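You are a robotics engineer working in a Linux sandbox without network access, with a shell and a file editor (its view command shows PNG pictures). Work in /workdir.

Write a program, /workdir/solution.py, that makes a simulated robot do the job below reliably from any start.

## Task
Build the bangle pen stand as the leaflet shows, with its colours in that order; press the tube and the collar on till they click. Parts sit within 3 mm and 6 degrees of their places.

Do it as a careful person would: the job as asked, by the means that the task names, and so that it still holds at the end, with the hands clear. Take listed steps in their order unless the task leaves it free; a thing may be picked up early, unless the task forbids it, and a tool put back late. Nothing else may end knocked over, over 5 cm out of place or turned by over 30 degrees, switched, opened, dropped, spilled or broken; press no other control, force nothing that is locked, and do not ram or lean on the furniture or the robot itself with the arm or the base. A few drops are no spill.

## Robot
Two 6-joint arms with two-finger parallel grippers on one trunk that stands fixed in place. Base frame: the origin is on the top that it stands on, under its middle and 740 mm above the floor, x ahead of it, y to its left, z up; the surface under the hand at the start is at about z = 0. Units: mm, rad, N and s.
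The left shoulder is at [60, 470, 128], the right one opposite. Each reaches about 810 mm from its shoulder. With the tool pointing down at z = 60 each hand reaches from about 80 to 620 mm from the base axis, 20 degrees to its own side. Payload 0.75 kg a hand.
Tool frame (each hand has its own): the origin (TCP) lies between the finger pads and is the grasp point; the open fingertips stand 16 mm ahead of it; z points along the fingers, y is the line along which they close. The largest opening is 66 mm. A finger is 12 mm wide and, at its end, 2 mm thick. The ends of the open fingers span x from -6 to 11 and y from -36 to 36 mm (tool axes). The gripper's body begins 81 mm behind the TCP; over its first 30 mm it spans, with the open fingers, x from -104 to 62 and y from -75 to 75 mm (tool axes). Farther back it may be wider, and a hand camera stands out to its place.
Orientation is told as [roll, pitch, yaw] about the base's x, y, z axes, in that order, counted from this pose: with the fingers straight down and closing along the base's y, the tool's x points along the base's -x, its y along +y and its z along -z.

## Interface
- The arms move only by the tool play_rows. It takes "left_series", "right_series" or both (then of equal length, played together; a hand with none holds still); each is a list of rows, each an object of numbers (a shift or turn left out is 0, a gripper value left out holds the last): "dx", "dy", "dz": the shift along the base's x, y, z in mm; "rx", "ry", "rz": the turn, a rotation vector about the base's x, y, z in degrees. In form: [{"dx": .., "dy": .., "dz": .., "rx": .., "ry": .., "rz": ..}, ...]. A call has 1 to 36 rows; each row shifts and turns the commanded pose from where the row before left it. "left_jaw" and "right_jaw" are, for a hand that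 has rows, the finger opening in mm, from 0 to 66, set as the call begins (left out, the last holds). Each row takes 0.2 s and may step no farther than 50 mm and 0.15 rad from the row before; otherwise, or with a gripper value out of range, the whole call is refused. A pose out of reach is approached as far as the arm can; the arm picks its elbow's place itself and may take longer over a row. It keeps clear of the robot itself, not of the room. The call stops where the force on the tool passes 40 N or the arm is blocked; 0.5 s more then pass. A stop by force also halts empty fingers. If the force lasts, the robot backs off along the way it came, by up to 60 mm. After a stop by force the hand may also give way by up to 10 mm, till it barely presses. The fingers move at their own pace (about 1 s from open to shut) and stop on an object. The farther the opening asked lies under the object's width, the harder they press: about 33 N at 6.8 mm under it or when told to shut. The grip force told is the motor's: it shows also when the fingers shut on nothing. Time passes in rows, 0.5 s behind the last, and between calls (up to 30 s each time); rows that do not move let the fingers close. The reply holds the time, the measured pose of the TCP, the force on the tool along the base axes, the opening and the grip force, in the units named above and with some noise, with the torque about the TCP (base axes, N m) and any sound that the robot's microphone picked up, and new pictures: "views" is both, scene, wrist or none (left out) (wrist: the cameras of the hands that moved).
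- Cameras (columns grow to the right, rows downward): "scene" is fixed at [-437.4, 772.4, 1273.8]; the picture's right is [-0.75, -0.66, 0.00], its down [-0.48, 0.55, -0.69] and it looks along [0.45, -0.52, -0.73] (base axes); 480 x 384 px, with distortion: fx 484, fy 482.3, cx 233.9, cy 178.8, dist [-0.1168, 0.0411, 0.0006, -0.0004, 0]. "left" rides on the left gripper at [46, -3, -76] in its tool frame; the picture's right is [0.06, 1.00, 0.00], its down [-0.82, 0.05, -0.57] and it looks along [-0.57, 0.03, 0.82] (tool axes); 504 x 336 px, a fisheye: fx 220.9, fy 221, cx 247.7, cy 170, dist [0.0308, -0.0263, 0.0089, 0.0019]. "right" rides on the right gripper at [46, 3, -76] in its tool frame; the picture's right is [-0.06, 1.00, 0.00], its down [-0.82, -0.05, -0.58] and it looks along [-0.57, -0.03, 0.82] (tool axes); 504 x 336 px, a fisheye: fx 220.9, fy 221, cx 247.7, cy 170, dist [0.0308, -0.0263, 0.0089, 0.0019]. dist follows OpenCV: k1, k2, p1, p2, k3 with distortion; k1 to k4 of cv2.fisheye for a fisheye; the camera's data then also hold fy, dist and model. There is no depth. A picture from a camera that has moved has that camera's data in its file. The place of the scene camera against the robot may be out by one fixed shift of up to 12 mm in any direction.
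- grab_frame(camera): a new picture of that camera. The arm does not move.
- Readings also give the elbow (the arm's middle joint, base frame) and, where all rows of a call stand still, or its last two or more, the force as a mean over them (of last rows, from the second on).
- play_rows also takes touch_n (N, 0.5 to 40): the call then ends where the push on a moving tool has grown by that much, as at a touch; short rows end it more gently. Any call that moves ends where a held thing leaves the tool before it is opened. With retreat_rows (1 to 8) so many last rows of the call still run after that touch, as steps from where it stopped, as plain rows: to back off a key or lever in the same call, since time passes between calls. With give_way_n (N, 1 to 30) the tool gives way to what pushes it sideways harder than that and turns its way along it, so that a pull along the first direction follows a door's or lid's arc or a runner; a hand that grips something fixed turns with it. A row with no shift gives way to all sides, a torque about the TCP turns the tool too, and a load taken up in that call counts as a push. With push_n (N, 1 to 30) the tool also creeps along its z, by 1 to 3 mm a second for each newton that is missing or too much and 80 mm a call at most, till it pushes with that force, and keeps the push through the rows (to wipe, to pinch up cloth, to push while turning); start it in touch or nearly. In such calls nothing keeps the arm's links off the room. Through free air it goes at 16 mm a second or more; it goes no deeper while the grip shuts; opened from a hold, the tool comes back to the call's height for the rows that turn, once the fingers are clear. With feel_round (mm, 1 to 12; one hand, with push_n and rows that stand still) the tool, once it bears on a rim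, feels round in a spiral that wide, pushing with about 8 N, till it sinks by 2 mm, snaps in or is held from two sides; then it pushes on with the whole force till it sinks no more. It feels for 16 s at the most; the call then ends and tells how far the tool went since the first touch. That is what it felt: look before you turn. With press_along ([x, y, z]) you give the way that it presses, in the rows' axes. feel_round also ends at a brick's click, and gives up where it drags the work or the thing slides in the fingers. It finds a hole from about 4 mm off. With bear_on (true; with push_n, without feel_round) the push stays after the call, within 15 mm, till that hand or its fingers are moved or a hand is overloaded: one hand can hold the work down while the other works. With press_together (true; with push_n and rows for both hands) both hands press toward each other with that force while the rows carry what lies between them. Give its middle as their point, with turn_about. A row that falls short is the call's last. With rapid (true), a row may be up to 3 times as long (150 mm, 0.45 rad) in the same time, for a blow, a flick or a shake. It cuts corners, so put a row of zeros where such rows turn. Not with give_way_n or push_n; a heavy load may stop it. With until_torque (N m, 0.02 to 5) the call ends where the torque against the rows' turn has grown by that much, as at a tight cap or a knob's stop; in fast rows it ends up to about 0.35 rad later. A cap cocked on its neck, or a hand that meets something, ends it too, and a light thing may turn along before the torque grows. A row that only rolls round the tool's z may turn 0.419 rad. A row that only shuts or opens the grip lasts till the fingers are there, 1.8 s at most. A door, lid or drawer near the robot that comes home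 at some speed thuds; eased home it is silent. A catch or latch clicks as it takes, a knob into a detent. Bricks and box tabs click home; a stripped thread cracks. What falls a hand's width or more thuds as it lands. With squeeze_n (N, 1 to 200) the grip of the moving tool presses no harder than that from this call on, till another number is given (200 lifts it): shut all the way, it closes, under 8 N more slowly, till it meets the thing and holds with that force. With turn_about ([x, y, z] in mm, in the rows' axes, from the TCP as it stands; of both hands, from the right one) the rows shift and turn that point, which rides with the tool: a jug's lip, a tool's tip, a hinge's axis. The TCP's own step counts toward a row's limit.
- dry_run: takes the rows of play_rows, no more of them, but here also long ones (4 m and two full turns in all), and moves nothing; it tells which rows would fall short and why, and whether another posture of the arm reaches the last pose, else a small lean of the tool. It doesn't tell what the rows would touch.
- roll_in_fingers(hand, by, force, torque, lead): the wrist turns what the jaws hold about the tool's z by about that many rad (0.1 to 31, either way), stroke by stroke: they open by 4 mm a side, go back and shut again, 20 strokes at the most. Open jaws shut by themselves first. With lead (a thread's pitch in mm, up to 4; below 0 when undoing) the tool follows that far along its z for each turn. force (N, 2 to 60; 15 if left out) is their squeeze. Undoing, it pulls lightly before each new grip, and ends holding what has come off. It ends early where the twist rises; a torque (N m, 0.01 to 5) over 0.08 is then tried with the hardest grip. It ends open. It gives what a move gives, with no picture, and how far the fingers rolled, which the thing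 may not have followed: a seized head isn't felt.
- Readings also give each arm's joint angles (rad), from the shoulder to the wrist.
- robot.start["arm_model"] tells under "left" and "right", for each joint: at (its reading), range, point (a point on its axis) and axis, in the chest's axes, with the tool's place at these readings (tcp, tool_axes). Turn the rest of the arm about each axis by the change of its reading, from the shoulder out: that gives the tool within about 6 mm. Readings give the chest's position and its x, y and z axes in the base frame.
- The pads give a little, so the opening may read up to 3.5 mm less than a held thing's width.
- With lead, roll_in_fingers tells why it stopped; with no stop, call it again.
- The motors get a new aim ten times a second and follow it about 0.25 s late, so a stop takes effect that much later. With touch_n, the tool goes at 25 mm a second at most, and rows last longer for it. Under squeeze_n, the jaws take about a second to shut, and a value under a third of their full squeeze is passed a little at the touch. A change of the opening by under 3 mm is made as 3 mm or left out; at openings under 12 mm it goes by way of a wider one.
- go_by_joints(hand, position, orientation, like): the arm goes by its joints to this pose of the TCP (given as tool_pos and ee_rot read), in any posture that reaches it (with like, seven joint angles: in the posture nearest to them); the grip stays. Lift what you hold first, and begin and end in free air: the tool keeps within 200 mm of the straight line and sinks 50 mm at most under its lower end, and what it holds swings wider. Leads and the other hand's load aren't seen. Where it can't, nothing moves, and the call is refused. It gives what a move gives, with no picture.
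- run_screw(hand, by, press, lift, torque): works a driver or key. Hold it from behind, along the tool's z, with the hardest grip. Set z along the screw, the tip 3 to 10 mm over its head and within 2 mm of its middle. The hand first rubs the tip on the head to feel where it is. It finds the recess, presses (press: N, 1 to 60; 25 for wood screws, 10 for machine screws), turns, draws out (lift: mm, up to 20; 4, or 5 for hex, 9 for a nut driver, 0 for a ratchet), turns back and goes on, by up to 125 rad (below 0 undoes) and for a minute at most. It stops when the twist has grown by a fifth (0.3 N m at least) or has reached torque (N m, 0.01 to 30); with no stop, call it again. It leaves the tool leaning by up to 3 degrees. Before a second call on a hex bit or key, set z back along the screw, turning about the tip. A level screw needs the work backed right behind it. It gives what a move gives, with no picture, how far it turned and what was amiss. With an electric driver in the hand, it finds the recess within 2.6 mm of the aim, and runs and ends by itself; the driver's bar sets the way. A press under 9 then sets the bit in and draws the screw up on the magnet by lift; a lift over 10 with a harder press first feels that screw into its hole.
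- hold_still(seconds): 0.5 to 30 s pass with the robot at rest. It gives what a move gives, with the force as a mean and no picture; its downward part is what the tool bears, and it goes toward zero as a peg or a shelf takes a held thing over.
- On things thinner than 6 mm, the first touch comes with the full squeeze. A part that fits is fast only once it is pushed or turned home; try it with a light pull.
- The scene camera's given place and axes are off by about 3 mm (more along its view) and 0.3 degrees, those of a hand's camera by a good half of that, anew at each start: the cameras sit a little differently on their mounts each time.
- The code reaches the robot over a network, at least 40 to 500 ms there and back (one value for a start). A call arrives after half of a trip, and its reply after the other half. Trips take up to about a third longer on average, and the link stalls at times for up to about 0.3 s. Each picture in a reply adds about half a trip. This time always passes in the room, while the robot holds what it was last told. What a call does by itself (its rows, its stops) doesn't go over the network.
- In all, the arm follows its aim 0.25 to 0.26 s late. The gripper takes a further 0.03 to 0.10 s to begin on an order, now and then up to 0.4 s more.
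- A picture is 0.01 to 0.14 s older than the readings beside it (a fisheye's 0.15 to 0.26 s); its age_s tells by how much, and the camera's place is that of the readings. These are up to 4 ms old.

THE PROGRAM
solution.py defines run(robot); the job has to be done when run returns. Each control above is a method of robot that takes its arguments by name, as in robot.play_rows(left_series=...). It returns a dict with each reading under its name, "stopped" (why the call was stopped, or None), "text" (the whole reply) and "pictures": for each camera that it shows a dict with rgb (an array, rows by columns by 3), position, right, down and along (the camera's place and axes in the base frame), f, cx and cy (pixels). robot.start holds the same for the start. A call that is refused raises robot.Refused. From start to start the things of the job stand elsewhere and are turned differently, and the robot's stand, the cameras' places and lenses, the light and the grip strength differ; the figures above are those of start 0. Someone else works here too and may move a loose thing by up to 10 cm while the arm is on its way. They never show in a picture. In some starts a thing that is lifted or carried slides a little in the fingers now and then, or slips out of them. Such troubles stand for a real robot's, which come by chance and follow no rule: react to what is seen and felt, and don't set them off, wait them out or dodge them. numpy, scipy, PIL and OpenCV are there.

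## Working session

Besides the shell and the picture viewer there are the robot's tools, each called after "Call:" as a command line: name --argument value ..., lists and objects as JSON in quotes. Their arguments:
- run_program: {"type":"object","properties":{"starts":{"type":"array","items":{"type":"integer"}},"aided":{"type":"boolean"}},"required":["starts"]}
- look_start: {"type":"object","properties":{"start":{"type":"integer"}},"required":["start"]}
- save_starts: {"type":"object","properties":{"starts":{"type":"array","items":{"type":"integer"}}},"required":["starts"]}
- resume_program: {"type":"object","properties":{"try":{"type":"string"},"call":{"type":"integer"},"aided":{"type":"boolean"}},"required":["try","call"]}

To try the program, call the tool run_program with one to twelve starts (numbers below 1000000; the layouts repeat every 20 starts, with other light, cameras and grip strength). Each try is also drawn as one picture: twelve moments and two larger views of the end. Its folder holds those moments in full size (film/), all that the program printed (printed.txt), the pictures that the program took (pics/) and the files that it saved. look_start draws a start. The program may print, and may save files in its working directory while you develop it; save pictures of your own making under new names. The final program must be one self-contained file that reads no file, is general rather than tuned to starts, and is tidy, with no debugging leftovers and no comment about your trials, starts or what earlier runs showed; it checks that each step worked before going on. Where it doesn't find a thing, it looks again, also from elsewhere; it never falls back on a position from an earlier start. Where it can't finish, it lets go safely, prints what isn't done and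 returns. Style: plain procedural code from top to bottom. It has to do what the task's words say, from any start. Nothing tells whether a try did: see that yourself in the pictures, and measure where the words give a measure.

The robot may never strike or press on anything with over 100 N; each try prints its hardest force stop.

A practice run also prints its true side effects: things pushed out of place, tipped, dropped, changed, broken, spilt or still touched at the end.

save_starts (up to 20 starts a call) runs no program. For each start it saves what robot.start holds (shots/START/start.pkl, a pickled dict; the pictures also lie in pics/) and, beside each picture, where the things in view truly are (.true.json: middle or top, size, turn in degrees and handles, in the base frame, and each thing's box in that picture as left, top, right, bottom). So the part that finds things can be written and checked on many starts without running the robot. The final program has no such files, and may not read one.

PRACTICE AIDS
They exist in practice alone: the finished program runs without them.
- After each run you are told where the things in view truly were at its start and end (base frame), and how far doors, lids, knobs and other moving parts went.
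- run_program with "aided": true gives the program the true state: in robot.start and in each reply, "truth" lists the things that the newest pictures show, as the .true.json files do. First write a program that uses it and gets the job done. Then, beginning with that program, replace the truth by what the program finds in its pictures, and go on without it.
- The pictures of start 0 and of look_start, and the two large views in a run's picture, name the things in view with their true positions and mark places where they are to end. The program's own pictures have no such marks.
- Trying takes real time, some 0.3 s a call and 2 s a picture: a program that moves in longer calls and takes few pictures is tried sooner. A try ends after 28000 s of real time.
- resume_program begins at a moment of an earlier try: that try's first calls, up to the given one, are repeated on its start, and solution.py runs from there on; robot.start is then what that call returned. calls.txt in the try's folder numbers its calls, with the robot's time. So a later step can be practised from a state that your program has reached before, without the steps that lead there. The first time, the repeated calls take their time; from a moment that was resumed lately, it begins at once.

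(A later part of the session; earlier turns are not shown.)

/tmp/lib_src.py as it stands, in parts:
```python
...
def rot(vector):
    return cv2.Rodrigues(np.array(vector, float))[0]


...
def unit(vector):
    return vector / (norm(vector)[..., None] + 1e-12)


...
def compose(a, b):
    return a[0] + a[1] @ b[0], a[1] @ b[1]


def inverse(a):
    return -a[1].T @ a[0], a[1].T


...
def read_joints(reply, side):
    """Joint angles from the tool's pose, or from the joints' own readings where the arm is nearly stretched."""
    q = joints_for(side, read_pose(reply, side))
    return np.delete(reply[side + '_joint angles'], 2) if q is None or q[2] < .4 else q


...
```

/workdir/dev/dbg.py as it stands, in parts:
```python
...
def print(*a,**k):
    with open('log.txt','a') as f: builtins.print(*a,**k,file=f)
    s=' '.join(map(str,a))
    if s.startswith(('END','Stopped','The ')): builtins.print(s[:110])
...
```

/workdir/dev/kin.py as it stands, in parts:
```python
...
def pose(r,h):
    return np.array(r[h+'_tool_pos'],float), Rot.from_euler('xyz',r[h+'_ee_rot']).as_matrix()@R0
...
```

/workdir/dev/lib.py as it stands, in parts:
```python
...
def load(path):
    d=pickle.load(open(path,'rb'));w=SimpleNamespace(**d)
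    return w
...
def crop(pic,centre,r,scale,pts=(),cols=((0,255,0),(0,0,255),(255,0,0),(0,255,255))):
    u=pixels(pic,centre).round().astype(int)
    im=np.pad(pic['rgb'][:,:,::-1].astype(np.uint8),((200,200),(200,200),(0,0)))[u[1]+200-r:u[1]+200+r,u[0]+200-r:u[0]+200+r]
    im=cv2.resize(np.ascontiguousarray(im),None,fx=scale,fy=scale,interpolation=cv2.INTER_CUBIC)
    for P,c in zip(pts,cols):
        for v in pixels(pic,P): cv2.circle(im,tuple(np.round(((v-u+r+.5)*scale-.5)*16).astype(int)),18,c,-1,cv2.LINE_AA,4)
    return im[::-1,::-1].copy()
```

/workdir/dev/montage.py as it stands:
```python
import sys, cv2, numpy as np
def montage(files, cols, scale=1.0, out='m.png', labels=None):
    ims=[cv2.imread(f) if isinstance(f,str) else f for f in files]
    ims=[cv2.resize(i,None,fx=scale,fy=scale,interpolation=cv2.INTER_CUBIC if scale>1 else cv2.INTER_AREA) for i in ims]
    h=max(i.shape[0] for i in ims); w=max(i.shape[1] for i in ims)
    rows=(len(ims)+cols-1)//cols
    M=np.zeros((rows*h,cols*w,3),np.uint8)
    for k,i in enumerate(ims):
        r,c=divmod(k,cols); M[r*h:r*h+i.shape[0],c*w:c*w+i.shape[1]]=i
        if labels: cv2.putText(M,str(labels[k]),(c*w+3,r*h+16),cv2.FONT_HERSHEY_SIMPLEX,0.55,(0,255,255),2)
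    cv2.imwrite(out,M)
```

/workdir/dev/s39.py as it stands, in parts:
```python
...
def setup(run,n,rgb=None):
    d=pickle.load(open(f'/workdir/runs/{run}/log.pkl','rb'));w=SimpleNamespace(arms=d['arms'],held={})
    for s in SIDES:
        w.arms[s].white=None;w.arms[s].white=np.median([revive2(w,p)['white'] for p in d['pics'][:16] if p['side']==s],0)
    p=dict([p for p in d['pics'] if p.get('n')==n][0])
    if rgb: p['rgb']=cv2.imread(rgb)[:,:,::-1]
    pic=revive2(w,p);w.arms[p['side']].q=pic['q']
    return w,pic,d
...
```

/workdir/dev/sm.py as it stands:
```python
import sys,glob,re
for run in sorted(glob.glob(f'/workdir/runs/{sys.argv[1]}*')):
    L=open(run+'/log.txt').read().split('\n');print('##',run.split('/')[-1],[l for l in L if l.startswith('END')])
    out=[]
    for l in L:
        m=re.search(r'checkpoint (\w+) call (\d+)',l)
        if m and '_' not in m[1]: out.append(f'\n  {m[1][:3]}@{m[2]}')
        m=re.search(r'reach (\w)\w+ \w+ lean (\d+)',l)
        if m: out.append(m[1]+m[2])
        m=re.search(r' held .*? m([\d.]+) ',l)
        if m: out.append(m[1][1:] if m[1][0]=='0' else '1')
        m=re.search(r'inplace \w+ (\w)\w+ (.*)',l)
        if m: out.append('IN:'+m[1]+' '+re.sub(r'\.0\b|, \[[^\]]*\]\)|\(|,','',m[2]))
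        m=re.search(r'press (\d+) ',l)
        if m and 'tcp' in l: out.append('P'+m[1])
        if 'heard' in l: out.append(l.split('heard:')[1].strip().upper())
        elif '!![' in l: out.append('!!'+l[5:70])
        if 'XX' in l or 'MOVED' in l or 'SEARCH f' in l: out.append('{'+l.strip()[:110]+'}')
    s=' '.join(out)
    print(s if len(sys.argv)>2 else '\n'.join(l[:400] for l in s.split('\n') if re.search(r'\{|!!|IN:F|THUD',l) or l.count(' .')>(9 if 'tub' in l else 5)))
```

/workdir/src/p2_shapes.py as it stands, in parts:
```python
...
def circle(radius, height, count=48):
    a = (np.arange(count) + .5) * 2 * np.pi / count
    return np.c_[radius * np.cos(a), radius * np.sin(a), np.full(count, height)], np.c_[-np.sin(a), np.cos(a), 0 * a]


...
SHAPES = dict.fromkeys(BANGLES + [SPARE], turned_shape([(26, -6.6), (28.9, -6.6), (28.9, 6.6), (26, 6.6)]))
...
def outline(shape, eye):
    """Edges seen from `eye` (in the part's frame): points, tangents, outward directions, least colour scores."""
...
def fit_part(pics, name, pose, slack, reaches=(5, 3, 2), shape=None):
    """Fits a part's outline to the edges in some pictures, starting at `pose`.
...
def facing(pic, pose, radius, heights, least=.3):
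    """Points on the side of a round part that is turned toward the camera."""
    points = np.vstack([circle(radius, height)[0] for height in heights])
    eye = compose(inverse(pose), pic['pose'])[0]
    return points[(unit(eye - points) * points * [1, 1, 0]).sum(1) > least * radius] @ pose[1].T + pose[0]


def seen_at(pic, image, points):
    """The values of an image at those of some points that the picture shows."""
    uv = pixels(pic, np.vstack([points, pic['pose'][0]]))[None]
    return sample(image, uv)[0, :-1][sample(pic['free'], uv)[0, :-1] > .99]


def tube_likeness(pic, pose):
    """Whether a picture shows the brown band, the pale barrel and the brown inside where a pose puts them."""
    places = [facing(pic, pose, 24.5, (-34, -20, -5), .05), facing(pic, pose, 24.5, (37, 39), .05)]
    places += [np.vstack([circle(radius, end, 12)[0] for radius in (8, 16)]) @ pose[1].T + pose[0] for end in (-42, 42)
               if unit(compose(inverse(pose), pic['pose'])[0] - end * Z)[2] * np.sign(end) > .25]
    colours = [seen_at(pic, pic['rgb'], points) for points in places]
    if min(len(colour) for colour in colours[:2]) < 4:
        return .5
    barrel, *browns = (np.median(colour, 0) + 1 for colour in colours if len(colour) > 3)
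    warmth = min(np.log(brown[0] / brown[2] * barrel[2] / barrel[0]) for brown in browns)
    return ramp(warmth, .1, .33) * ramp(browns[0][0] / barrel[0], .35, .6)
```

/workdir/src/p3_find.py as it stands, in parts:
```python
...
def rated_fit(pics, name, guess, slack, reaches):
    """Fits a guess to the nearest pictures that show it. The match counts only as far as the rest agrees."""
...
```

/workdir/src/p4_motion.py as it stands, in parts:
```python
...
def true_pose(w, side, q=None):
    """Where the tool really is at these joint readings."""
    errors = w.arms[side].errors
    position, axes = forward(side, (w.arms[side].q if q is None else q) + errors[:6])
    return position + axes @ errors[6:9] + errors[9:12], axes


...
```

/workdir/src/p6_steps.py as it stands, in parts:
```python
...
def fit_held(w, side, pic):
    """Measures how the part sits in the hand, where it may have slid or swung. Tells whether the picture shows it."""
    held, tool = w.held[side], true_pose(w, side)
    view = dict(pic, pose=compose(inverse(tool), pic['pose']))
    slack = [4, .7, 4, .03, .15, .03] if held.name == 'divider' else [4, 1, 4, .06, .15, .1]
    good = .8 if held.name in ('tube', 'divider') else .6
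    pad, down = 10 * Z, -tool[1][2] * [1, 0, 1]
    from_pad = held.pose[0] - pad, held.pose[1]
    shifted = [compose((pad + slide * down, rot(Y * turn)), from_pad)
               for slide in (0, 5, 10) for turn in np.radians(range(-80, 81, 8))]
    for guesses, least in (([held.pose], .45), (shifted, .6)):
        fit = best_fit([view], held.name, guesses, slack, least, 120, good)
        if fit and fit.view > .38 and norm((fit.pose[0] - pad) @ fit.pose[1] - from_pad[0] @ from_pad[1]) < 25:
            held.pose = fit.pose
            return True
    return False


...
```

```bash
cd /workdir/dev; cat lib.py | head -40; cat > s40.py <<'E'
from s39 import *
w,pic,d=setup('039_start217',33);pose=[x for x in d['notes'] if x[1]==58][0][4]
for x in d['notes'][:4]: print(x[:4],x[4][0],x[4][1][:,2],x[6])
for l in d['log']:
    if 28<=l[0]<=36: print(l[0],l[1],l[3].get('right_width'),[ (t['name'],t['centre'],t.get('tilt')) for t in l[3].get('truth') or [] if 'tube' in t['name']])
tool=true_pose(w,'right');view=dict(pic,pose=compose(inverse(tool),pic['pose']))
print('tool',tool[0],tool[1])
pad,down=10*Z,-tool[1][2]*[1,0,1]
from_pad=pose[0]-pad,pose[1]
res=[]
for slide in (0,5,10,15):
  for turn in range(-80,81,8):
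    g=compose((pad+slide*down,rot(Y*np.radians(turn))),from_pad)
    f=fit_part([view],'tube',g,[4,1,4,.06,.15,.1],(7,4,2))
    res.append((f.match,f.view,slide,turn,f.pose[0],f.pose[1][:,2],tube_likeness(view,f.pose)))
res.sort(key=lambda r:-r[0])
for r in res[:8]: print(r)
print(pose)
E
python s40.py
```

```text
import sys,pickle,glob,time,os
src=''.join(open(f).read() for f in sorted(glob.glob('/workdir/src/p*.py')))
open('/tmp/lib_src.py','w').write(src)
exec(compile(src,'/tmp/lib_src.py','exec'))
from montage import montage
np.set_printoptions(precision=2,suppress=True,linewidth=190)
def truth_of(L):
    T={}
    for t in L:
        for n in list(COLOURS):
            if (n+' silk' in t['name']) or (n in('tube','divider','collar','foot') and n in t['name']): T[n]=t
    return T
def true_pos(t): return np.array([t['centre'][0],t['centre'][1],(sum(t['foot_top_z'])/2+t['centre'][2])/2],float)
def draw(pic,items,scale=2,crop=None):
    im=cv2.resize(np.ascontiguousarray(pic['rgb'][:,:,::-1].astype(np.uint8)),None,fx=scale,fy=scale,interpolation=cv2.INTER_CUBIC)
    for it in items:
        name,pose=it[:2];col=it[2] if len(it)>2 else (0,255,0)
        sh=SHAPES[name] if isinstance(name,str) else name
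        P=outline(sh,compose(inverse(pose),pic['pose'])[0])[0]
        for u in pixels(pic,P@pose[1].T+pose[0]): cv2.circle(im,tuple(np.round(((u+.5)*scale-.5)*16).astype(int)),10,col,-1,cv2.LINE_AA,4)
    if crop is not None:
        u=(pixels(pic,crop[0])*scale).astype(int);r=int(crop[1]*scale)
        im=np.pad(im,((r+400,r+400),(r+400,r+400),(0,0)))[u[1]+400:u[1]+400+2*r,u[0]+400:u[0]+400+2*r]
    return im[::-1,::-1].copy()
def load(path):
    d=pickle.load(open(path,'rb'));w=SimpleNamespace(**d)
    return w
def revive(w,p):
    "rebuild a full picture from a slim one"
    tool=forward(p['side'],p['q']);P,R=compose(tool,p['mount'])
    raw=dict(p['lens'],rgb=p['rgb'],position=P,right=R[:,0],down=R[:,1],along=R[:,2])
    e=Rotation.from_matrix(tool[1]@DOWN.T).as_euler('xyz')
    s=p['side'];pic=read_picture(w,s,{'pictures':{s:raw},s+'_tool_pos':tool[0],s+'_ee_rot':e,s+'_width':p['opening']})
    return pic
def crop(pic,centre,r,scale,pts=(),cols=((0,255,0),(0,0,255),(255,0,0),(0,255,255))):
    u=pixels(pic,centre).round().astype(int)
    im=np.pad(pic['rgb'][:,:,::-1].astype(np.uint8),((200,200),(200,200),(0,0)))[u[1]+200-r:u[1]+200+r,u[0]+200-r:u[0]+200+r]
    im=cv2.resize(np.ascontiguousarray(im),None,fx=scale,fy=scale,interpolation=cv2.INTER_CUBIC)
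    for P,c in zip(pts,cols):
        for v in pixels(pic,P): cv2.circle(im,tuple(np.round(((v-u+r+.5)*scale-.5)*16).astype(int)),18,c,-1,cv2.LINE_AA,4)
('held', 58, 26, 'tube') [-13.77  -0.66  10.13] [-0.97  0.01  0.24] ([422.0, 17.0, 91.0], 90, 123.0, [61.0, 120.0])
('held', 60, 27, 'tube') [-13.56  -0.52   9.86] [-0.97  0.01  0.24] ([218.0, -2.0, 131.0], 75, -108.0, [95.0, 167.0])
('held', 75, 30, 'tube') [ 0.24 -0.23 37.57] [ 0.01 -0.07 -1.  ] ([219.0, -4.0, 129.0], 72, -111.0, [91.0, 166.0])
('held', 78, 31, 'tube') [-0.27  0.23 37.92] [ 0.01 -0.03 -1.  ] ([301.0, -13.0, 105.0], 3, -144.0, [61.0, 148.0])
28 play_rows 66.0 [('card tube', [434.0, 18.0, 37.0], 90)]
29 play_rows 66.0 [('card tube', [434.0, 18.0, 37.0], 90)]
30 play_rows 66.0 [('card tube', [434.0, 18.0, 37.0], 90)]
31 play_rows 47.7 [('card tube', [435.0, 17.0, 37.0], 90)]
32 play_rows 47.7 [('card tube', [433.0, 18.0, 74.0], 111)]
33 play_rows 47.7 [('card tube', [433.0, 18.0, 74.0], 111)]
34 play_rows 47.7 [('card tube', [433.0, 19.0, 76.0], 111)]
35 play_rows 65.7 [('card tube', [420.0, 14.0, 36.0], 90)]
36 play_rows 65.7 [('card tube', [420.0, 14.0, 36.0], 90)]
tool [422.16  11.15  92.21] [[-0.83 -0.51  0.23]
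 [-0.48  0.86  0.16]
 [-0.28  0.02 -0.96]]
(np.float64(0.809945575781082), np.float64(0.8571428571428571), 5, 24, array([-7.26, -0.38, 20.72]), array([-0.79,  0.02,  0.61]), np.float32(0.0))
(np.float64(0.8008942065623395), np.float64(0.8636363636363636), 10, 24, array([-7.29, -0.37, 20.86]), array([-0.79,  0.02,  0.61]), np.float32(0.0))
(np.float64(0.6371760451882321), np.float64(0.8636363636363636), 10, 16, array([-7.48, -0.51, 21.02]), array([-0.8 ,  0.01,  0.59]), np.float32(0.0))
(np.float64(0.5551839463546684), np.float64(0.8715596330275229), 15, 16, array([-7.57, -0.49, 22.16]), array([-0.8 ,  0.01,  0.59]), np.float32(0.0))
(np.float64(0.5180777106090934), np.float64(0.8623853211009175), 15, 24, array([-7.81,  0.28, 25.86]), array([-0.81,  0.03,  0.59]), np.float32(0.0))
(np.float64(0.4777050373552449), np.float64(0.875), 0, 32, array([-11.33,  -0.39,  17.29]), array([-0.71,  0.02,  0.7 ]), 0.5)
(np.float64(0.4548349023253279), np.float64(0.7357142857142858), 5, -72, array([-2.23, -2.82,  0.83]), array([-0.51, -0.07, -0.86]), np.float32(0.0))
(np.float64(0.4485856549447728), np.float64(0.8613861386138614), 15, 8, array([-8.33, -0.95, 22.51]), array([-0.87, -0.  ,  0.5 ]), np.float32(0.0))
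(array([-13.77,  -0.66,  10.13]), array([[ 0.24,  0.01, -0.97],
       [ 0.01,  1.  ,  0.01],
       [ 0.97, -0.01,  0.24]]))
```

```bash
cd /workdir/dev; cat >> s40.py <<'E'
g=compose((pad+5*down,rot(Y*np.radians(24))),from_pad)
P=fit_part([view],'tube',g,[4,1,4,.06,.15,.1],(7,4,2)).pose
places=[facing(view,P,24.5,(-34,-20,-5),.05),facing(view,P,24.5,(37,39),.05)]
places += [np.vstack([circle(radius, end, 12)[0] for radius in (8, 16)]) @ P[1].T + P[0] for end in (-42, 42)
               if unit(compose(inverse(P), view['pose'])[0] - end * Z)[2] * np.sign(end) > .25]
for p in places:
    c=seen_at(view,view['rgb'],p);print(len(c),np.median(c,0) if len(c) else None)
cv2.imwrite('/workdir/m.png',crop(view,P[0],130,3,[outline(SHAPES['tube'],compose(inverse(P),view['pose'])[0])[0]@P[1].T+P[0]]+places))
E
python s40.py | tail -3
```

```text
38 [118.36 111.41  99.39]
24 [111.93 100.64  87.54]
24 [69.33 49.21 33.49]
```

View /workdir/m.png

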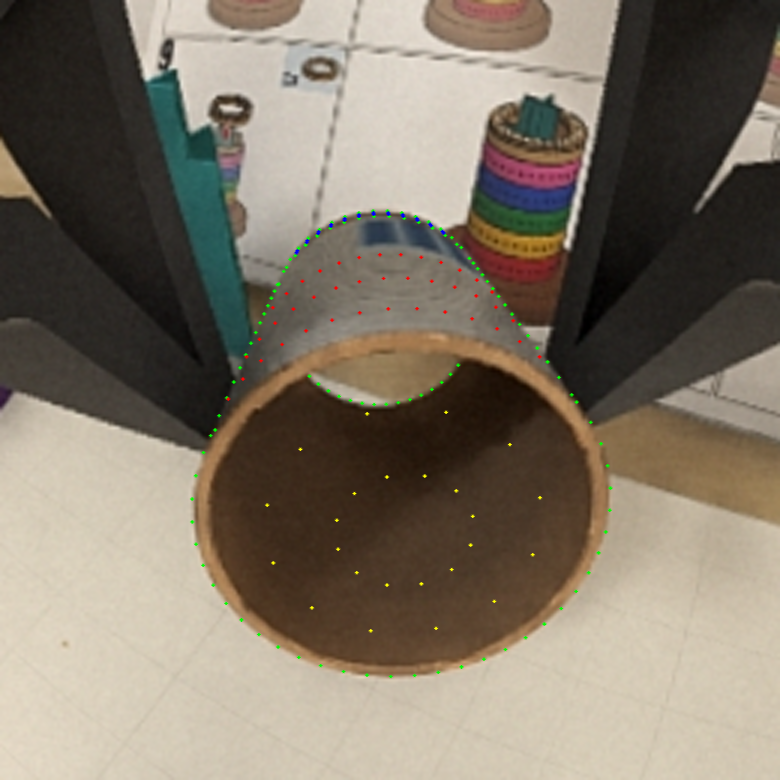

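```bash
cd /workdir; python - <<'E'
import re
p='src/p2_shapes.py';s=open(p).read()
a="facing(pic, pose, 24.5, (37, 39), .05)]";assert a in s
s=s.replace(a,"facing(pic, pose, 24.5, (37, 39), .14)]");open(p,'w').write(s)
p='src/p6_steps.py';s=open(p).read()
a="(shifted, .6)";assert a in s
s=s.replace(a,"(shifted, .55)");open(p,'w').write(s)
E
cd dev; python s39.py; cat s27.py | head -40; cat s38.py
```

```text
False [-13.77  -0.66  10.13] [-13.77  -0.66  10.13] [-55.65   0.54  13.65] world [436.27  18.82  86.3 ] 87.59918142116912 0.21676300439007587 0.8640776699029126 4.498224973678589
True [-13.77  -0.66  10.13] [-2.83 -0.73 25.62] [-21.27  -0.08  53.21] world [430.78  15.93  68.38] 142.03063187733176 0.9731709458796393 0.845360824742268 4.764207124710083
True [-1.7  -0.36 17.47] [-0.54 -0.74 15.56] [ 27.82   2.21 -50.04] world [ 153.88 -335.24   69.48] 10.597865245546677 0.9454149910343933 0.8762886597938144 0.018917083740234375
from lib import *
import json
# plans on all layouts, from the true poses
for s in range(20):
    T=truth_of([t for f in glob.glob(f'/workdir/shots/{s}/pics/*.true.json') for t in json.load(open(f))['things']])
    w=SimpleNamespace(arms={k:SimpleNamespace(errors=np.zeros(15)) for k in SIDES},tried=[],built=['foot'],held={},parts={})
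    for n,t in T.items():
        yaw=np.radians(t['yaw']);w.parts[n]=(np.array(t['centre'],float),lying(yaw+np.pi/2*(1 if s%2 else -1)) if n=='tube' else rot(Z*yaw*(n=='divider')))
    out=[]
    for n in ['tube']+BANGLES+['divider','collar']:
        try:
            P,side,grip=(plan_side_grasp if n=='tube' else plan_top_grasp)(w,n)
            q=true_joints(w,side,raised(compose(P,grip),HOVER))[2]
            if n!='tube':
                turn=plan_placing(w,side,n,grip)[1];q=min(q,true_joints(w,side,compose(over_foot(w,ABOVE[n],turn),grip))[2])
            out.append('%s%.0f/%.2f'%(side[0],np.degrees(angle(compose(P,grip)[1][:,2],-Z)),q))
        except Trouble as e: out.append('XXXX')
        w.parts[n]=over_foot(w,SEAT[n]);w.built.append(n)
    print(s,*out)
from lib import *
for run in sorted(glob.glob('/workdir/runs/02[789]_*')+glob.glob('/workdir/runs/03[39]_*')+sum([glob.glob(f'/workdir/runs/{a}*') for a in sys.argv[1:]],[])):
    d=pickle.load(open(run+'/log.pkl','rb'));by={p.get('n'):p for p in d['pics']};last=None;out=[]
    for x in d['notes']:
        side=by[x[1]]['side'] if x[1] in by else None
        if last and last[0]==(x[3],side):
            a=np.degrees(angle(x[4][1][:,2],last[1][1][:,2]));s=norm(x[4][0]-last[1][0])
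            if a>7 or s>3: out.append(f'{x[3]}@{x[1]} {s:.0f}mm {a:.0f}deg')
        last=((x[3],side),x[4])
    if out: print(run[-12:],out)
```

```bash
cd /workdir/dev; cat >> s40.py <<'E'
for l in (.05,.1,.14,.2,.25): print(l,len(facing(view,P,24.5,(37,39),l)),len(facing(view,P,24.5,(-34,-20,-5),l)))
print(compose(inverse(P),view['pose'])[0]);f=rated_fit([view],'tube',g,[4,1,4,.06,.15,.1],(7,4,2));print(f.match)
E
python s40.py | tail -7
```

```text
0.05 24 41
0.1 16 35
0.14 7 28
0.2 0 17
0.25 0 5
[ -45.55    4.83 -104.54]
0.40829092954852436
```

```bash
cd /workdir; python - <<'E'
p='src/p2_shapes.py';s=open(p).read()
a=s[s.index("    places = [facing(pic, pose, 24.5, (-34"):s.index("    colours = [seen_at(pic, pic['rgb']")]
b='''    eye = compose(inverse(pose), pic['pose'])[0]
    band = facing(pic, pose, 24.5, (37, 39), .05 if eye[2] > 0 else .25)
    places = [facing(pic, pose, 24.5, (-34, -20, -5), .05), band]
    places += [np.vstack([circle(radius, end, 12)[0] for radius in (8, 16)]) @ pose[1].T + pose[0] for end in (-42, 42)
               if unit(eye - end * Z)[2] * np.sign(end) > .25]
'''
s=s.replace(a,b);open(p,'w').write(s)
E
cd dev; python s39.py; python s27.py; cd ..; cat src/p*.py dev/dbg.py > solution.py; awk 'length>120' src/*.py
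```

```text
True [-13.77  -0.66  10.13] [-7.26 -0.39 20.81] [-45.38   0.85  34.98] world [433.18  17.6   74.24] 111.42831751409375 0.8370822661952195 0.8558558558558559 5.215640306472778
True [-13.77  -0.66  10.13] [-2.83 -0.73 25.62] [-21.27  -0.08  53.21] world [430.78  15.93  68.38] 142.03063187733176 0.9731709458796393 0.845360824742268 5.077560186386108
True [-1.7  -0.36 17.47] [-0.54 -0.74 15.56] [ 27.82   2.21 -50.04] world [ 153.88 -335.24   69.48] 10.597865245546677 0.9454149910343933 0.8762886597938144 0.031587839126586914
0 l0/1.36 l0/1.11 r7/0.74 r7/0.74 l0/1.11 r7/0.74 l0/0.72 r7/0.68
1 l0/1.39 l0/1.36 r0/0.83 r0/0.83 l0/1.36 r0/0.83 l0/1.20 r0/0.77
2 l15/1.17 l0/1.11 l0/0.95 r7/0.74 l0/1.11 r7/0.74 l14/0.81 r7/0.68
3 l0/1.07 l14/0.84 r0/1.22 r0/1.22 r7/0.88 r0/1.22 r7/0.66 r0/1.19
4 l0/2.00 l0/1.36 r0/0.83 r0/0.83 r0/0.83 r0/0.83 r7/0.84 r0/0.77
5 l15/1.01 l0/0.94 l0/0.94 r0/1.08 l0/0.94 r0/1.08 l0/0.71 r0/1.04
6 l15/0.83 l0/1.11 l0/1.11 r7/0.74 r7/0.74 l0/1.11 r14/0.71 r7/0.68
7 l15/1.04 l14/0.84 r0/1.22 r0/1.22 r0/0.84 r0/1.22 r0/1.05 r0/1.19
8 l15/1.85 l0/1.26 l0/0.99 r0/0.65 l7/1.40 r0/0.65 l0/1.01 r7/0.88
9 l0/1.37 l0/1.26 l0/1.26 r0/0.65 l0/1.26 r0/0.65 l0/1.09 r7/0.88
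10 l0/0.96 l14/0.84 r0/1.22 r0/1.22 r0/0.71 r0/1.22 r0/1.05 r0/1.19
11 l15/0.98 l0/0.74 r0/0.91 r0/0.91 l0/0.74 r0/0.91 r7/0.79 r0/0.87
12 l15/1.33 l0/1.11 l0/1.11 r7/0.74 l0/1.11 r7/0.74 l0/0.92 r7/0.68
13 l0/1.21 l0/1.11 l0/0.79 r7/0.74 l0/1.11 l0/1.11 l0/0.92 r7/0.68
14 r21/1.10 l0/0.74 r0/0.91 r0/0.91 l0/0.74 r0/0.91 r7/0.90 r0/0.87
15 l0/1.44 r0/1.09 r0/1.36 r0/1.36 r0/1.22 r14/1.06 r0/1.20 r0/1.32
16 r0/0.66 l0/0.94 l0/0.94 r0/1.08 l0/0.94 r0/1.08 r0/0.89 r0/1.04
17 l21/1.04 l0/0.74 l0/0.74 r0/0.91 l0/0.74 r0/0.91 l7/0.73 r0/0.87
18 l0/1.09 r0/1.18 r0/1.36 r7/1.50 l7/0.75 r0/1.36 r0/1.20 r0/1.32
19 l15/0.99 l7/1.28 l0/1.11 r7/0.74 l0/1.11 r7/0.74 l0/0.92 r7/0.68
```

Call:
run_program --starts '[217,215,168,171,174,179]' --aided true

```text
start 217: the program ran to its end; ended at 669 s after 358 calls; force stops 0; side effects: none; picture: runs/040_start217/film.png
truly, at the start (base frame, mm): red silk bangle middle [316.0, 134.0, 20.0], turned 164.0 degrees; yellow silk bangle middle [206.0, 113.0, 20.0], turned -176.0 degrees; green silk bangle middle [342.0, -202.0, 20.0], turned -120.0 degrees; blue silk bangle middle [200.0, 222.0, 19.0], turned -116.0 degrees; pink silk bangle middle [191.0, -50.0, 16.0], turned -128.0 degrees; card divider middle [478.0, 115.0, 58.0], turned -91.0 degrees; card tube middle [434.0, 18.0, 37.0], turned 122.0 degrees; pearl collar middle [465.0, -194.0, 18.0], turned 162.0 degrees; purple silk bangle middle [413.0, 190.0, 20.0], turned -90.0 degrees; round foot middle [303.0, -10.0, 25.0], turned -90.0 degrees; cream work board middle [343.0, -10.0, 10.0], turned -90.0 degrees; pen stand leaflet middle [618.0, 6.0, 133.0], turned -91.0 degrees
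truly, at the end (base frame, mm): red silk bangle middle [304.0, -11.0, 36.0], turned 54.0 degrees; yellow silk bangle middle [303.0, -10.0, 51.0], turned -170.0 degrees; green silk bangle middle [304.0, -11.0, 66.0], turned -99.0 degrees; blue silk bangle middle [303.0, -10.0, 81.0], turned -82.0 degrees; pink silk bangle middle [303.0, -11.0, 96.0], turned -155.0 degrees; card divider middle [303.0, -11.0, 84.0], turned 179.0 degrees; card tube middle [303.0, -10.0, 70.0], turned -123.0 degrees; pearl collar middle [303.0, -10.0, 110.0], turned 73.0 degrees; purple silk bangle middle [413.0, 190.0, 20.0], turned -90.0 degrees; thin bangle middle [258.0, 670.0, 18.0], turned -90.0 degrees; bangle rest middle [258.0, 670.0, 8.0], turned -90.0 degrees; thin bangle middle [160.0, 670.0, 18.0], turned -90.0 degrees; round foot middle [303.0, -10.0, 25.0], turned -91.0 degrees; cream work board middle [343.0, -10.0, 10.0], turned -90.0 degrees
The pen stand is built.
END calls 358 t 669.4 built 9 MB 299 cpu 42

start 215: the program ran to its end; ended at 623 s after 360 calls; force stops 0; side effects: none; picture: runs/040_start215/film.png
truly, at the start (base frame, mm): red silk bangle middle [370.0, -47.0, 20.0], turned -109.0 degrees; yellow silk bangle middle [176.0, -180.0, 20.0], turned 149.0 degrees; green silk bangle middle [330.0, -168.0, 20.0], turned 49.0 degrees; blue silk bangle middle [144.0, 29.0, 17.0], turned 164.0 degrees; pink silk bangle middle [154.0, -333.0, 15.0], turned 14.0 degrees; card divider middle [431.0, -177.0, 58.0], turned 90.0 degrees; card tube middle [300.0, 64.0, 37.0], turned 151.0 degrees; pearl collar middle [383.0, -281.0, 18.0], turned -90.0 degrees; purple silk bangle middle [363.0, 140.0, 20.0], turned -90.0 degrees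; round foot middle [253.0, -60.0, 25.0], turned -90.0 degrees; cream work board middle [293.0, -60.0, 10.0], turned -90.0 degrees; pen stand leaflet middle [579.0, -54.0, 133.0], turned -88.0 degrees
truly, at the end (base frame, mm): red silk bangle middle [253.0, -60.0, 36.0], turned -104.0 degrees; yellow silk bangle middle [253.0, -60.0, 51.0], turned 150.0 degrees; green silk bangle middle [253.0, -59.0, 66.0], turned 79.0 degrees; blue silk bangle middle [253.0, -60.0, 81.0], turned 164.0 degrees; pink silk bangle middle [253.0, -60.0, 96.0], turned 95.0 degrees; card divider middle [252.0, -61.0, 84.0], turned -180.0 degrees; card tube middle [252.0, -61.0, 70.0], turned -33.0 degrees; pearl collar middle [252.0, -61.0, 110.0], turned -69.0 degrees; purple silk bangle middle [363.0, 140.0, 20.0], turned -90.0 degrees; round foot middle [252.0, -61.0, 25.0], turned -90.0 degrees; cream work board middle [293.0, -60.0, 10.0], turned -90.0 degrees; pen stand leaflet middle [579.0, -54.0, 133.0], turned -88.0 degrees
The pen stand is built.
END calls 360 t 622.8 built 9 MB 299 cpu 62

start 168: the program ran to its end; ended at 732 s after 380 calls; force stops 0; side effects: none; picture: runs/040_start168/film.png
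truly, at the start (base frame, mm): red silk bangle middle [285.0, 227.0, 20.0], turned -171.0 degrees; yellow silk bangle middle [117.0, -67.0, 8.0], turned -80.0 degrees; green silk bangle middle [288.0, -69.0, 20.0], turned -6.0 degrees; blue silk bangle middle [136.0, 24.0, 15.0], turned -116.0 degrees; pink silk bangle middle [153.0, -232.0, 15.0], turned -178.0 degrees; card divider middle [373.0, 53.0, 58.0], turned -145.0 degrees; card tube middle [327.0, 137.0, 37.0], turned 141.0 degrees; pearl collar middle [268.0, -173.0, 18.0], turned 144.0 degrees; purple silk bangle middle [363.0, 240.0, 20.0], turned -90.0 degrees; round foot middle [253.0, 40.0, 25.0], turned -90.0 degrees; cream work board middle [293.0, 40.0, 10.0], turned -90.0 degrees; pen stand leaflet middle [564.0, 67.0, 133.0], turned -92.0 degrees
truly, at the end (base frame, mm): red silk bangle middle [253.0, 39.0, 36.0], turned 168.0 degrees; yellow silk bangle middle [253.0, 39.0, 51.0], turned -109.0 degrees; green silk bangle middle [252.0, 39.0, 66.0], turned -126.0 degrees; blue silk bangle middle [252.0, 39.0, 81.0], turned -156.0 degrees; pink silk bangle middle [252.0, 39.0, 96.0], turned 26.0 degrees; card divider middle [252.0, 38.0, 84.0], turned 178.0 degrees; card tube middle [252.0, 39.0, 70.0], turned 98.0 degrees; pearl collar middle [252.0, 39.0, 110.0], turned 154.0 degrees; purple silk bangle middle [363.0, 240.0, 20.0], turned -90.0 degrees; round foot middle [252.0, 39.0, 25.0], turned -89.0 degrees; cream work board middle [293.0, 40.0, 10.0], turned -90.0 degrees; pen stand leaflet middle [564.0, 67.0, 133.0], turned -92.0 degrees; thin bangle middle [306.0, 720.0, 18.0], turned -90.0 degrees; bangle rest middle [208.0, 720.0, 8.0], turned -90.0 degrees
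The pen stand is built.
END calls 380 t 731.6 built 9 MB 299 cpu 40

start 171: the program ran to its end; ended at 638 s after 347 calls; force stops 0; side effects: none; picture: runs/040_start171/film.png
truly, at the start (base frame, mm): red silk bangle middle [331.0, 153.0, 20.0], turned 94.0 degrees; yellow silk bangle middle [174.0, -202.0, 14.0], turned 159.0 degrees; green silk bangle middle [353.0, -155.0, 20.0], turned -90.0 degrees; blue silk bangle middle [196.0, 183.0, 17.0], turned 36.0 degrees; pink silk bangle middle [268.0, -189.0, 20.0], turned -77.0 degrees; card divider middle [418.0, -24.0, 58.0], turned -33.0 degrees; card tube middle [471.0, 60.0, 37.0], turned -24.0 degrees; pearl collar middle [439.0, -195.0, 18.0], turned -73.0 degrees; purple silk bangle middle [413.0, 190.0, 20.0], turned -90.0 degrees; round foot middle [303.0, -10.0, 25.0], turned -90.0 degrees; cream work board middle [343.0, -10.0, 10.0], turned -90.0 degrees; pen stand leaflet middle [622.0, -27.0, 133.0], turned -89.0 degrees
truly, at the end (base frame, mm): red silk bangle middle [304.0, -9.0, 36.0], turned -17.0 degrees; yellow silk bangle middle [303.0, -9.0, 51.0], turned 140.0 degrees; green silk bangle middle [303.0, -9.0, 66.0], turned -71.0 degrees; blue silk bangle middle [303.0, -9.0, 81.0], turned 63.0 degrees; pink silk bangle middle [304.0, -9.0, 96.0], turned -67.0 degrees; card divider middle [302.0, -10.0, 84.0], turned 6.0 degrees; card tube middle [303.0, -9.0, 70.0], turned -109.0 degrees; pearl collar middle [303.0, -9.0, 110.0], turned -43.0 degrees; purple silk bangle middle [413.0, 190.0, 20.0], turned -90.0 degrees; thin bangle middle [258.0, 670.0, 18.0], turned -90.0 degrees; thin bangle middle [356.0, 670.0, 18.0], turned -90.0 degrees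; bangle rest middle [258.0, 670.0, 8.0], turned -90.0 degrees; thin bangle middle [160.0, 670.0, 18.0], turned -90.0 degrees; round foot middle [303.0, -9.0, 25.0], turned -91.0 degrees; cream work board middle [343.0, -10.0, 10.0], turned -90.0 degrees
The pen stand is built.
END calls 347 t 637.9 built 9 MB 299 cpu 36

start 174: the program ran to its end; ended at 620 s after 340 calls; force stops 0; side effects: none; picture: runs/040_start174/film.png
truly, at the start (base frame, mm): red silk bangle middle [303.0, 210.0, 20.0], turned -90.0 degrees; yellow silk bangle middle [170.0, 47.0, 8.0], turned -177.0 degrees; green silk bangle middle [334.0, -191.0, 20.0], turned 155.0 degrees; blue silk bangle middle [206.0, 177.0, 20.0], turned 112.0 degrees; pink silk bangle middle [225.0, -246.0, 20.0], turned 116.0 degrees; card divider middle [446.0, -139.0, 58.0], turned 24.0 degrees; card tube middle [416.0, -15.0, 37.0], turned 152.0 degrees; pearl collar middle [423.0, -230.0, 18.0], turned -90.0 degrees; purple silk bangle middle [413.0, 190.0, 20.0], turned -90.0 degrees; round foot middle [303.0, -10.0, 25.0], turned -90.0 degrees; cream work board middle [343.0, -10.0, 10.0], turned -90.0 degrees; pen stand leaflet middle [608.0, 5.0, 133.0], turned -87.0 degrees
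truly, at the end (base frame, mm): red silk bangle middle [304.0, -10.0, 36.0], turned -40.0 degrees; yellow silk bangle middle [305.0, -9.0, 51.0], turned -155.0 degrees; green silk bangle middle [304.0, -8.0, 66.0], turned 155.0 degrees; blue silk bangle middle [304.0, -8.0, 81.0], turned 153.0 degrees; pink silk bangle middle [304.0, -9.0, 96.0], turned 126.0 degrees; card divider middle [305.0, -8.0, 84.0], turned 89.0 degrees; card tube middle [304.0, -9.0, 70.0], turned -156.0 degrees; pearl collar middle [304.0, -9.0, 110.0], turned -64.0 degrees; purple silk bangle middle [413.0, 190.0, 20.0], turned -90.0 degrees; thin bangle middle [258.0, 670.0, 18.0], turned -90.0 degrees; thin bangle middle [356.0, 670.0, 18.0], turned -90.0 degrees; bangle rest middle [258.0, 670.0, 8.0], turned -90.0 degrees; thin bangle middle [160.0, 670.0, 18.0], turned -90.0 degrees; round foot middle [304.0, -9.0, 25.0], turned -90.0 degrees; cream work board middle [343.0, -10.0, 10.0], turned -90.0 degrees
The pen stand is built.
END calls 340 t 620.4 built 9 MB 299 cpu 38

start 179: the program ran to its end; ended at 687 s after 369 calls; force stops 0; side effects: none; picture: runs/040_start179/film.png
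truly, at the start (base frame, mm): red silk bangle middle [347.0, 152.0, 20.0], turned 136.0 degrees; yellow silk bangle middle [184.0, -5.0, 15.0], turned -8.0 degrees; green silk bangle middle [330.0, -140.0, 20.0], turned -166.0 degrees; blue silk bangle middle [217.0, 264.0, 20.0], turned -61.0 degrees; pink silk bangle middle [253.0, -223.0, 20.0], turned -4.0 degrees; card divider middle [436.0, 156.0, 58.0], turned -116.0 degrees; card tube middle [467.0, 46.0, 37.0], turned 153.0 degrees; pearl collar middle [441.0, -142.0, 18.0], turned -23.0 degrees; round foot middle [303.0, 40.0, 25.0], turned -90.0 degrees; cream work board middle [343.0, 40.0, 10.0], turned -90.0 degrees; purple silk bangle middle [413.0, 240.0, 20.0], turned -90.0 degrees; pen stand leaflet middle [630.0, 102.0, 133.0], turned -89.0 degrees
truly, at the end (base frame, mm): red silk bangle middle [303.0, 41.0, 36.0], turned 116.0 degrees; yellow silk bangle middle [302.0, 42.0, 51.0], turned 19.0 degrees; green silk bangle middle [303.0, 42.0, 66.0], turned -147.0 degrees; blue silk bangle middle [302.0, 42.0, 81.0], turned -71.0 degrees; pink silk bangle middle [303.0, 42.0, 96.0], turned 7.0 degrees; card divider middle [302.0, 42.0, 84.0], turned 178.0 degrees; card tube middle [302.0, 41.0, 70.0], turned -41.0 degrees; pearl collar middle [302.0, 41.0, 110.0], turned -5.0 degrees; purple silk bangle middle [413.0, 240.0, 20.0], turned -90.0 degrees; round foot middle [302.0, 41.0, 25.0], turned -92.0 degrees; cream work board middle [343.0, 40.0, 10.0], turned -90.0 degrees; thin bangle middle [356.0, 720.0, 18.0], turned -90.0 degrees; bangle rest middle [258.0, 720.0, 8.0], turned -90.0 degrees; thin bangle middle [160.0, 720.0, 18.0], turned -90.0 degrees; pen stand leaflet middle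 [630.0, 102.0, 133.0], turned -89.0 degrees
The pen stand is built.
END calls 369 t 686.9 built 9 MB 299 cpu 45
```

```bash
cd /workdir/dev; python sm.py 040; cat s20.py; python s20.py 040; python s38.py 040 | tail -6; grep -n "divider" ../runs/040_start171/log.txt | cut -c1-230
```

```text
## 040_start168 ['END calls 380 t 731.6 built 9 MB 299 cpu 40']
  red@91 l0 {SEARCH found 96 [217.8 267.5  18.4] ax[ 0.1  0.1 57.3] ([220.0, 265.0, 20.0], 0, -171.0, [12.0, 27.0])} l0 .85 .82 .82 .62 IN:T 1.00 [253 39 36] 0 167 [252 39 25] 0 -90 
## 040_start171 ['END calls 347 t 637.9 built 9 MB 299 cpu 36']

## 040_start174 ['END calls 340 t 620.4 built 9 MB 299 cpu 38']
  tub@17 r105 .89 .89 .91 .98 .95 .98 {MOVED yellow [170.3  47.8   5. ] [167.9  45.2  -5.1] ([170.0, 47.0, 8.0], 0, -177.0, [0.0, 15.0])} IN:T [ 0.7 -1.7 68.5] [ 0.2 -0.3  0.8] m0.89 v0.99 [303 -10 71] 0 -155 [303 -10 25] 0 -90 SNAP 
  red@80 l0 {MOVED yellow [167.9  45.2  -5.1] [168.8  45.5   3.9] ([170.0, 47.0, 8.0], 0, -177.0, [0.0, 15.0])} .80 .85 .89 .59 IN:T 1.00 [303 -11 36] 0 -39 [303 -10 25] 0 -90 
## 040_start179 ['END calls 369 t 686.9 built 9 MB 299 cpu 45']

## 040_start215 ['END calls 360 t 622.8 built 9 MB 299 cpu 62']
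  tub@17 l89 {SEARCH found 34 [250.2 117.8  33.9] ax[ 41.5 -39.5   1.8] ([247.0, 120.0, 37.0], 90, 47.0, [5.0, 68.0])} l88 .82 .86 .90 .98 .99 .95 IN:T [ 0.6  1.  69.8] [-0.1  0.3 -4.3] m0.93 v0.99 [253 -60 71] 0 -32 [253 -60 25] 0 -90 SNAP P8 
## 040_start217 ['END calls 358 t 669.4 built 9 MB 299 cpu 42']

from lib import *
import re
def m90(a): return (a+45)%90-45
for d in sorted(sum((glob.glob(f'/workdir/runs/{a}*/log.pkl') for a in sys.argv[1:]),[])):
    w=load(d);out=[]
    for n in w.notes:
        if n[3]=='divider':
            R=n[5][1];out.append('%.0f/%.0f'%(m90(np.degrees(np.arctan2(R[1,0],R[0,0]))),m90(n[6][2])));last=n[1]
    if not out: continue
    seq=[]
    for n,k,kw,r in w.log:
        if last<=n<=last+12 and k=='play_rows':
            s='right' if 'right_series' in kw else 'left';P=true_pose(w,s,joints_for(s,read_pose(r,s)))
            seq.append('%.0f(%.1f)%s'%(P[0][2],m90(np.degrees(np.arctan2(P[1][1,1],P[1][0,1]))),'J' if s+'_jaw' in kw else ''))
            if s+'_jaw' in kw: break
    L=[l for l in open(d[:-3]+'txt') if 'inplace divider' in l][0]
    print(d.split('/')[-2][4:],' '.join(out[1:]),'|',seq[0],*seq[-2:],'| seen',re.search(r'\] \[(.*?)\]',L[20:])[1].split()[2],'true',m90(float(re.search(r'\], \d+, (-?[\d.]+)',L)[1])))
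start168 -3/-3 -1/-1 -1/-1 | 194(3.7) 133(3.8) 133(3.8)J | seen 1.1 true -2.0
start171 2/2 1/1 1/1 | 187(-3.3) 129(-3.7) 130(-3.7)J | seen 2.9 true 6.0
start174 -0/0 -0/0 -0/0 | 194(-0.2) 133(-1.1) 133(-1.2)J | seen -2. true -1.0
start179 -1/-3 -0/-2 -0/-1 | 199(0.5) 133(0.7) 133(0.7)J | seen 3.8 true -2.0
start215 0/1 0/1 1/2 | 195(1.4) 132(1.2) 132(1.6)J | seen -1.5 true 2.0
start217 1/0 -0/0 0/0 | 192(-0.2) 132(-0.1) 132(-0.2)J | seen 1.2 true -1.0
040_start168 ['blue@236 8mm 5deg']
040_start171 ['red@110 5mm 7deg']
040_start174 ['tube@30 3mm 0deg', 'blue@209 4mm 6deg', 'collar@302 3mm 4deg']
040_start179 ['yellow@151 4mm 5deg', 'divider@289 5mm 0deg']
040_start215 ['pink@257 2mm 7deg']
040_start217 ['red@103 4mm 1deg']
1:{'foot': array([303. ,  -9.7,  25. ]), 'red': array([331.3, 153.3,  19.5]), 'yellow': array([ 174.1, -201.4,   11.7]), 'green': array([ 353.1, -154.5,   19.6]), 'blue': array([196.4, 183.5,  16.2]), 'pink': array([ 267.7, -188.6
126:== checkpoint divider call 264 t 506.5
127:  reach right divider lean 7
128:  [267] refit divider ('[417.9 -24.2  59.5] ax[-0.6 -0.3 57.3]', array([ 0.5, -0.5,  0.2]), 0.94, 0.99) ([418.0, -24.0, 58.0], 0, -33.0, [12.0, 104.0])
129:  [267] refit divider ('[417.9 -24.2  59.5] ax[-0.6 -0.3 57.3]', array([ 0.5, -0.5,  0.2]), 0.94, 0.99) ([418.0, -24.0, 58.0], 0, -33.0, [12.0, 104.0])
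130:  [269] refit divider ('[417.9 -24.1  59. ] ax[-0.7 -0.2 57.3]', array([ 0.5, -0.5, -0.3]), 0.93, 0.99) ([418.0, -24.0, 58.0], 0, -33.0, [12.0, 104.0])
131:  [269] refit divider ('[417.9 -24.1  59. ] ax[-0.7 -0.2 57.3]', array([ 0.5, -0.5, -0.3]), 0.93, 0.99) ([418.0, -24.0, 58.0], 0, -33.0, [12.0, 104.0])
134:  [278] held r divider [-10.    2.3  43.1] ax[ -7.   -2.5 -56.8] m1.00 v0.53 | rel [113.8 -12.7 108.7] ax[ 1.7 -1.1 57.3] w 0.0 ([418.0, -21.0, 105.0], 2, -31.0, [58.0, 152.0])
135:== checkpoint put_divider call 278 t 529.9
136:  [280] held r divider [-10.6   2.5  43.6] ax[ -7.6  -2.9 -56.7] m1.00 v0.55 | rel [ -0.9  -1.7 177.4] ax[ 0.1  0.5 57.3] w 0.0 ([303.0, -11.0, 175.0], 1, 2.0, [129.0, 222.0])
139:  [283] held r divider [-10.1   2.9  43.2] ax[ -7.4  -3.1 -56.7] m0.92 v0.54 | rel [ -0.2   1.9 154.4] ax[ 0.8  1.4 57.3] w 0.0 ([304.0, -7.0, 152.0], 2, 1.0, [105.0, 199.0])
142:  [286] held r divider [-10.2   3.   41.7] ax[ -8.2  -3.  -56.6] m0.83 v0.54 | rel [  0.6   3.5 146. ] ax[ 1.2  3.  57.2] w 0.0 ([305.0, -5.0, 142.0], 3, 1.0, [95.0, 189.0])
146:  [299] inplace divider True [ 0.1  2.5 82.1] [-0.7  0.1  2.9] m0.94 v0.96 ([303.0, -9.0, 84.0], 0, 6.0, [38.0, 130.0]) ([304.0, -8.0, 25.0], 0, -92.0, [12.0, 38.0])
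```

```bash
cd /workdir/dev; cat > s41.py <<'E'
from lib import *
def m90(a): return (a+45)%90-45
allv=[]
for d in sorted(sum((glob.glob(f'/workdir/runs/{a}*/log.pkl') for a in sys.argv[1:]),[])):
    w=load(d);last=[n[1] for n in w.notes if n[3]=='divider']
    if not last: continue
    last=last[-1];out=[]
    for n,k,kw,r in w.log:
        if last<=n<=last+16 and k=='play_rows':
            s='right' if 'right_series' in kw else 'left';P=true_pose(w,s,read_joints(r,s))
            t=[t for t in r.get('truth') or [] if 'divider' in t['name']]
            out.append('%d z%.0f y%.1f%s %s'%(n,P[0][2],m90(np.degrees(np.arctan2(P[1][1,1],P[1][0,1]))),'J' if s+'_jaw' in kw else '',t and (t[0]['centre'],t[0]['tilt'],m90(t[0]['yaw']))))
    print(d.split('/')[-2]);print('\n'.join(out))
E
python s41.py 040_start171; python s20.py 027 028 029 033 039 | awk '{print $1,$NF}' | tr '\n' ' '
```

```text
040_start171
286 z187 y-3.3 ([305.0, -5.0, 142.0], 3, 1.0)
287 z174 y-3.5 ([303.0, -9.0, 129.0], 2, 2.0)
288 z164 y-3.5 ([303.0, -9.0, 119.0], 2, 1.0)
289 z153 y-3.4 ([303.0, -9.0, 108.0], 1, 1.0)
290 z140 y-3.2 ([304.0, -10.0, 95.0], 1, 2.0)
291 z131 y-3.2 ([304.0, -10.0, 87.0], 1, 2.0)
292 z129 y-3.2 ([304.0, -9.0, 84.0], 1, 2.0)
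293 z129 y-3.3 ([305.0, -9.0, 84.0], 1, 2.0)
294 z129 y-3.4 ([305.0, -8.0, 85.0], 0, 2.0)
295 z129 y-3.7 ([305.0, -8.0, 85.0], 1, 2.0)
296 z130 y-3.7J ([303.0, -9.0, 84.0], 0, 6.0)
297 z179 y-4.1 ([303.0, -9.0, 84.0], 0, 6.0)
298 z158 y-28.4J ([303.0, -9.0, 84.0], 0, 6.0)
299 z158 y-28.4 ([303.0, -9.0, 84.0], 0, 6.0)
301 z80 y39.4J ([303.0, -9.0, 84.0], 0, 6.0)
302 z80 y39.4 ([303.0, -9.0, 84.0], 0, 6.0)
start122 -4.0 start123 -7.0 start124 1.0 start125 -2.0 start126 1.0 start127 -8.0 start127 -1.0 start128 0.0 start129 -1.0 start130 1.0 start131 0.0 start132 2.0 start140 2.0 start141 0.0 start142 -2.0 start143 -1.0 start144 0.0 start155 2.0 start160 -2.0 start161 1.0 start162 -1.0 start163 0.0 start164 1.0 start165 1.0 start1015 0.0 start213 0.0 start215 1.0 start217 1.0 
```

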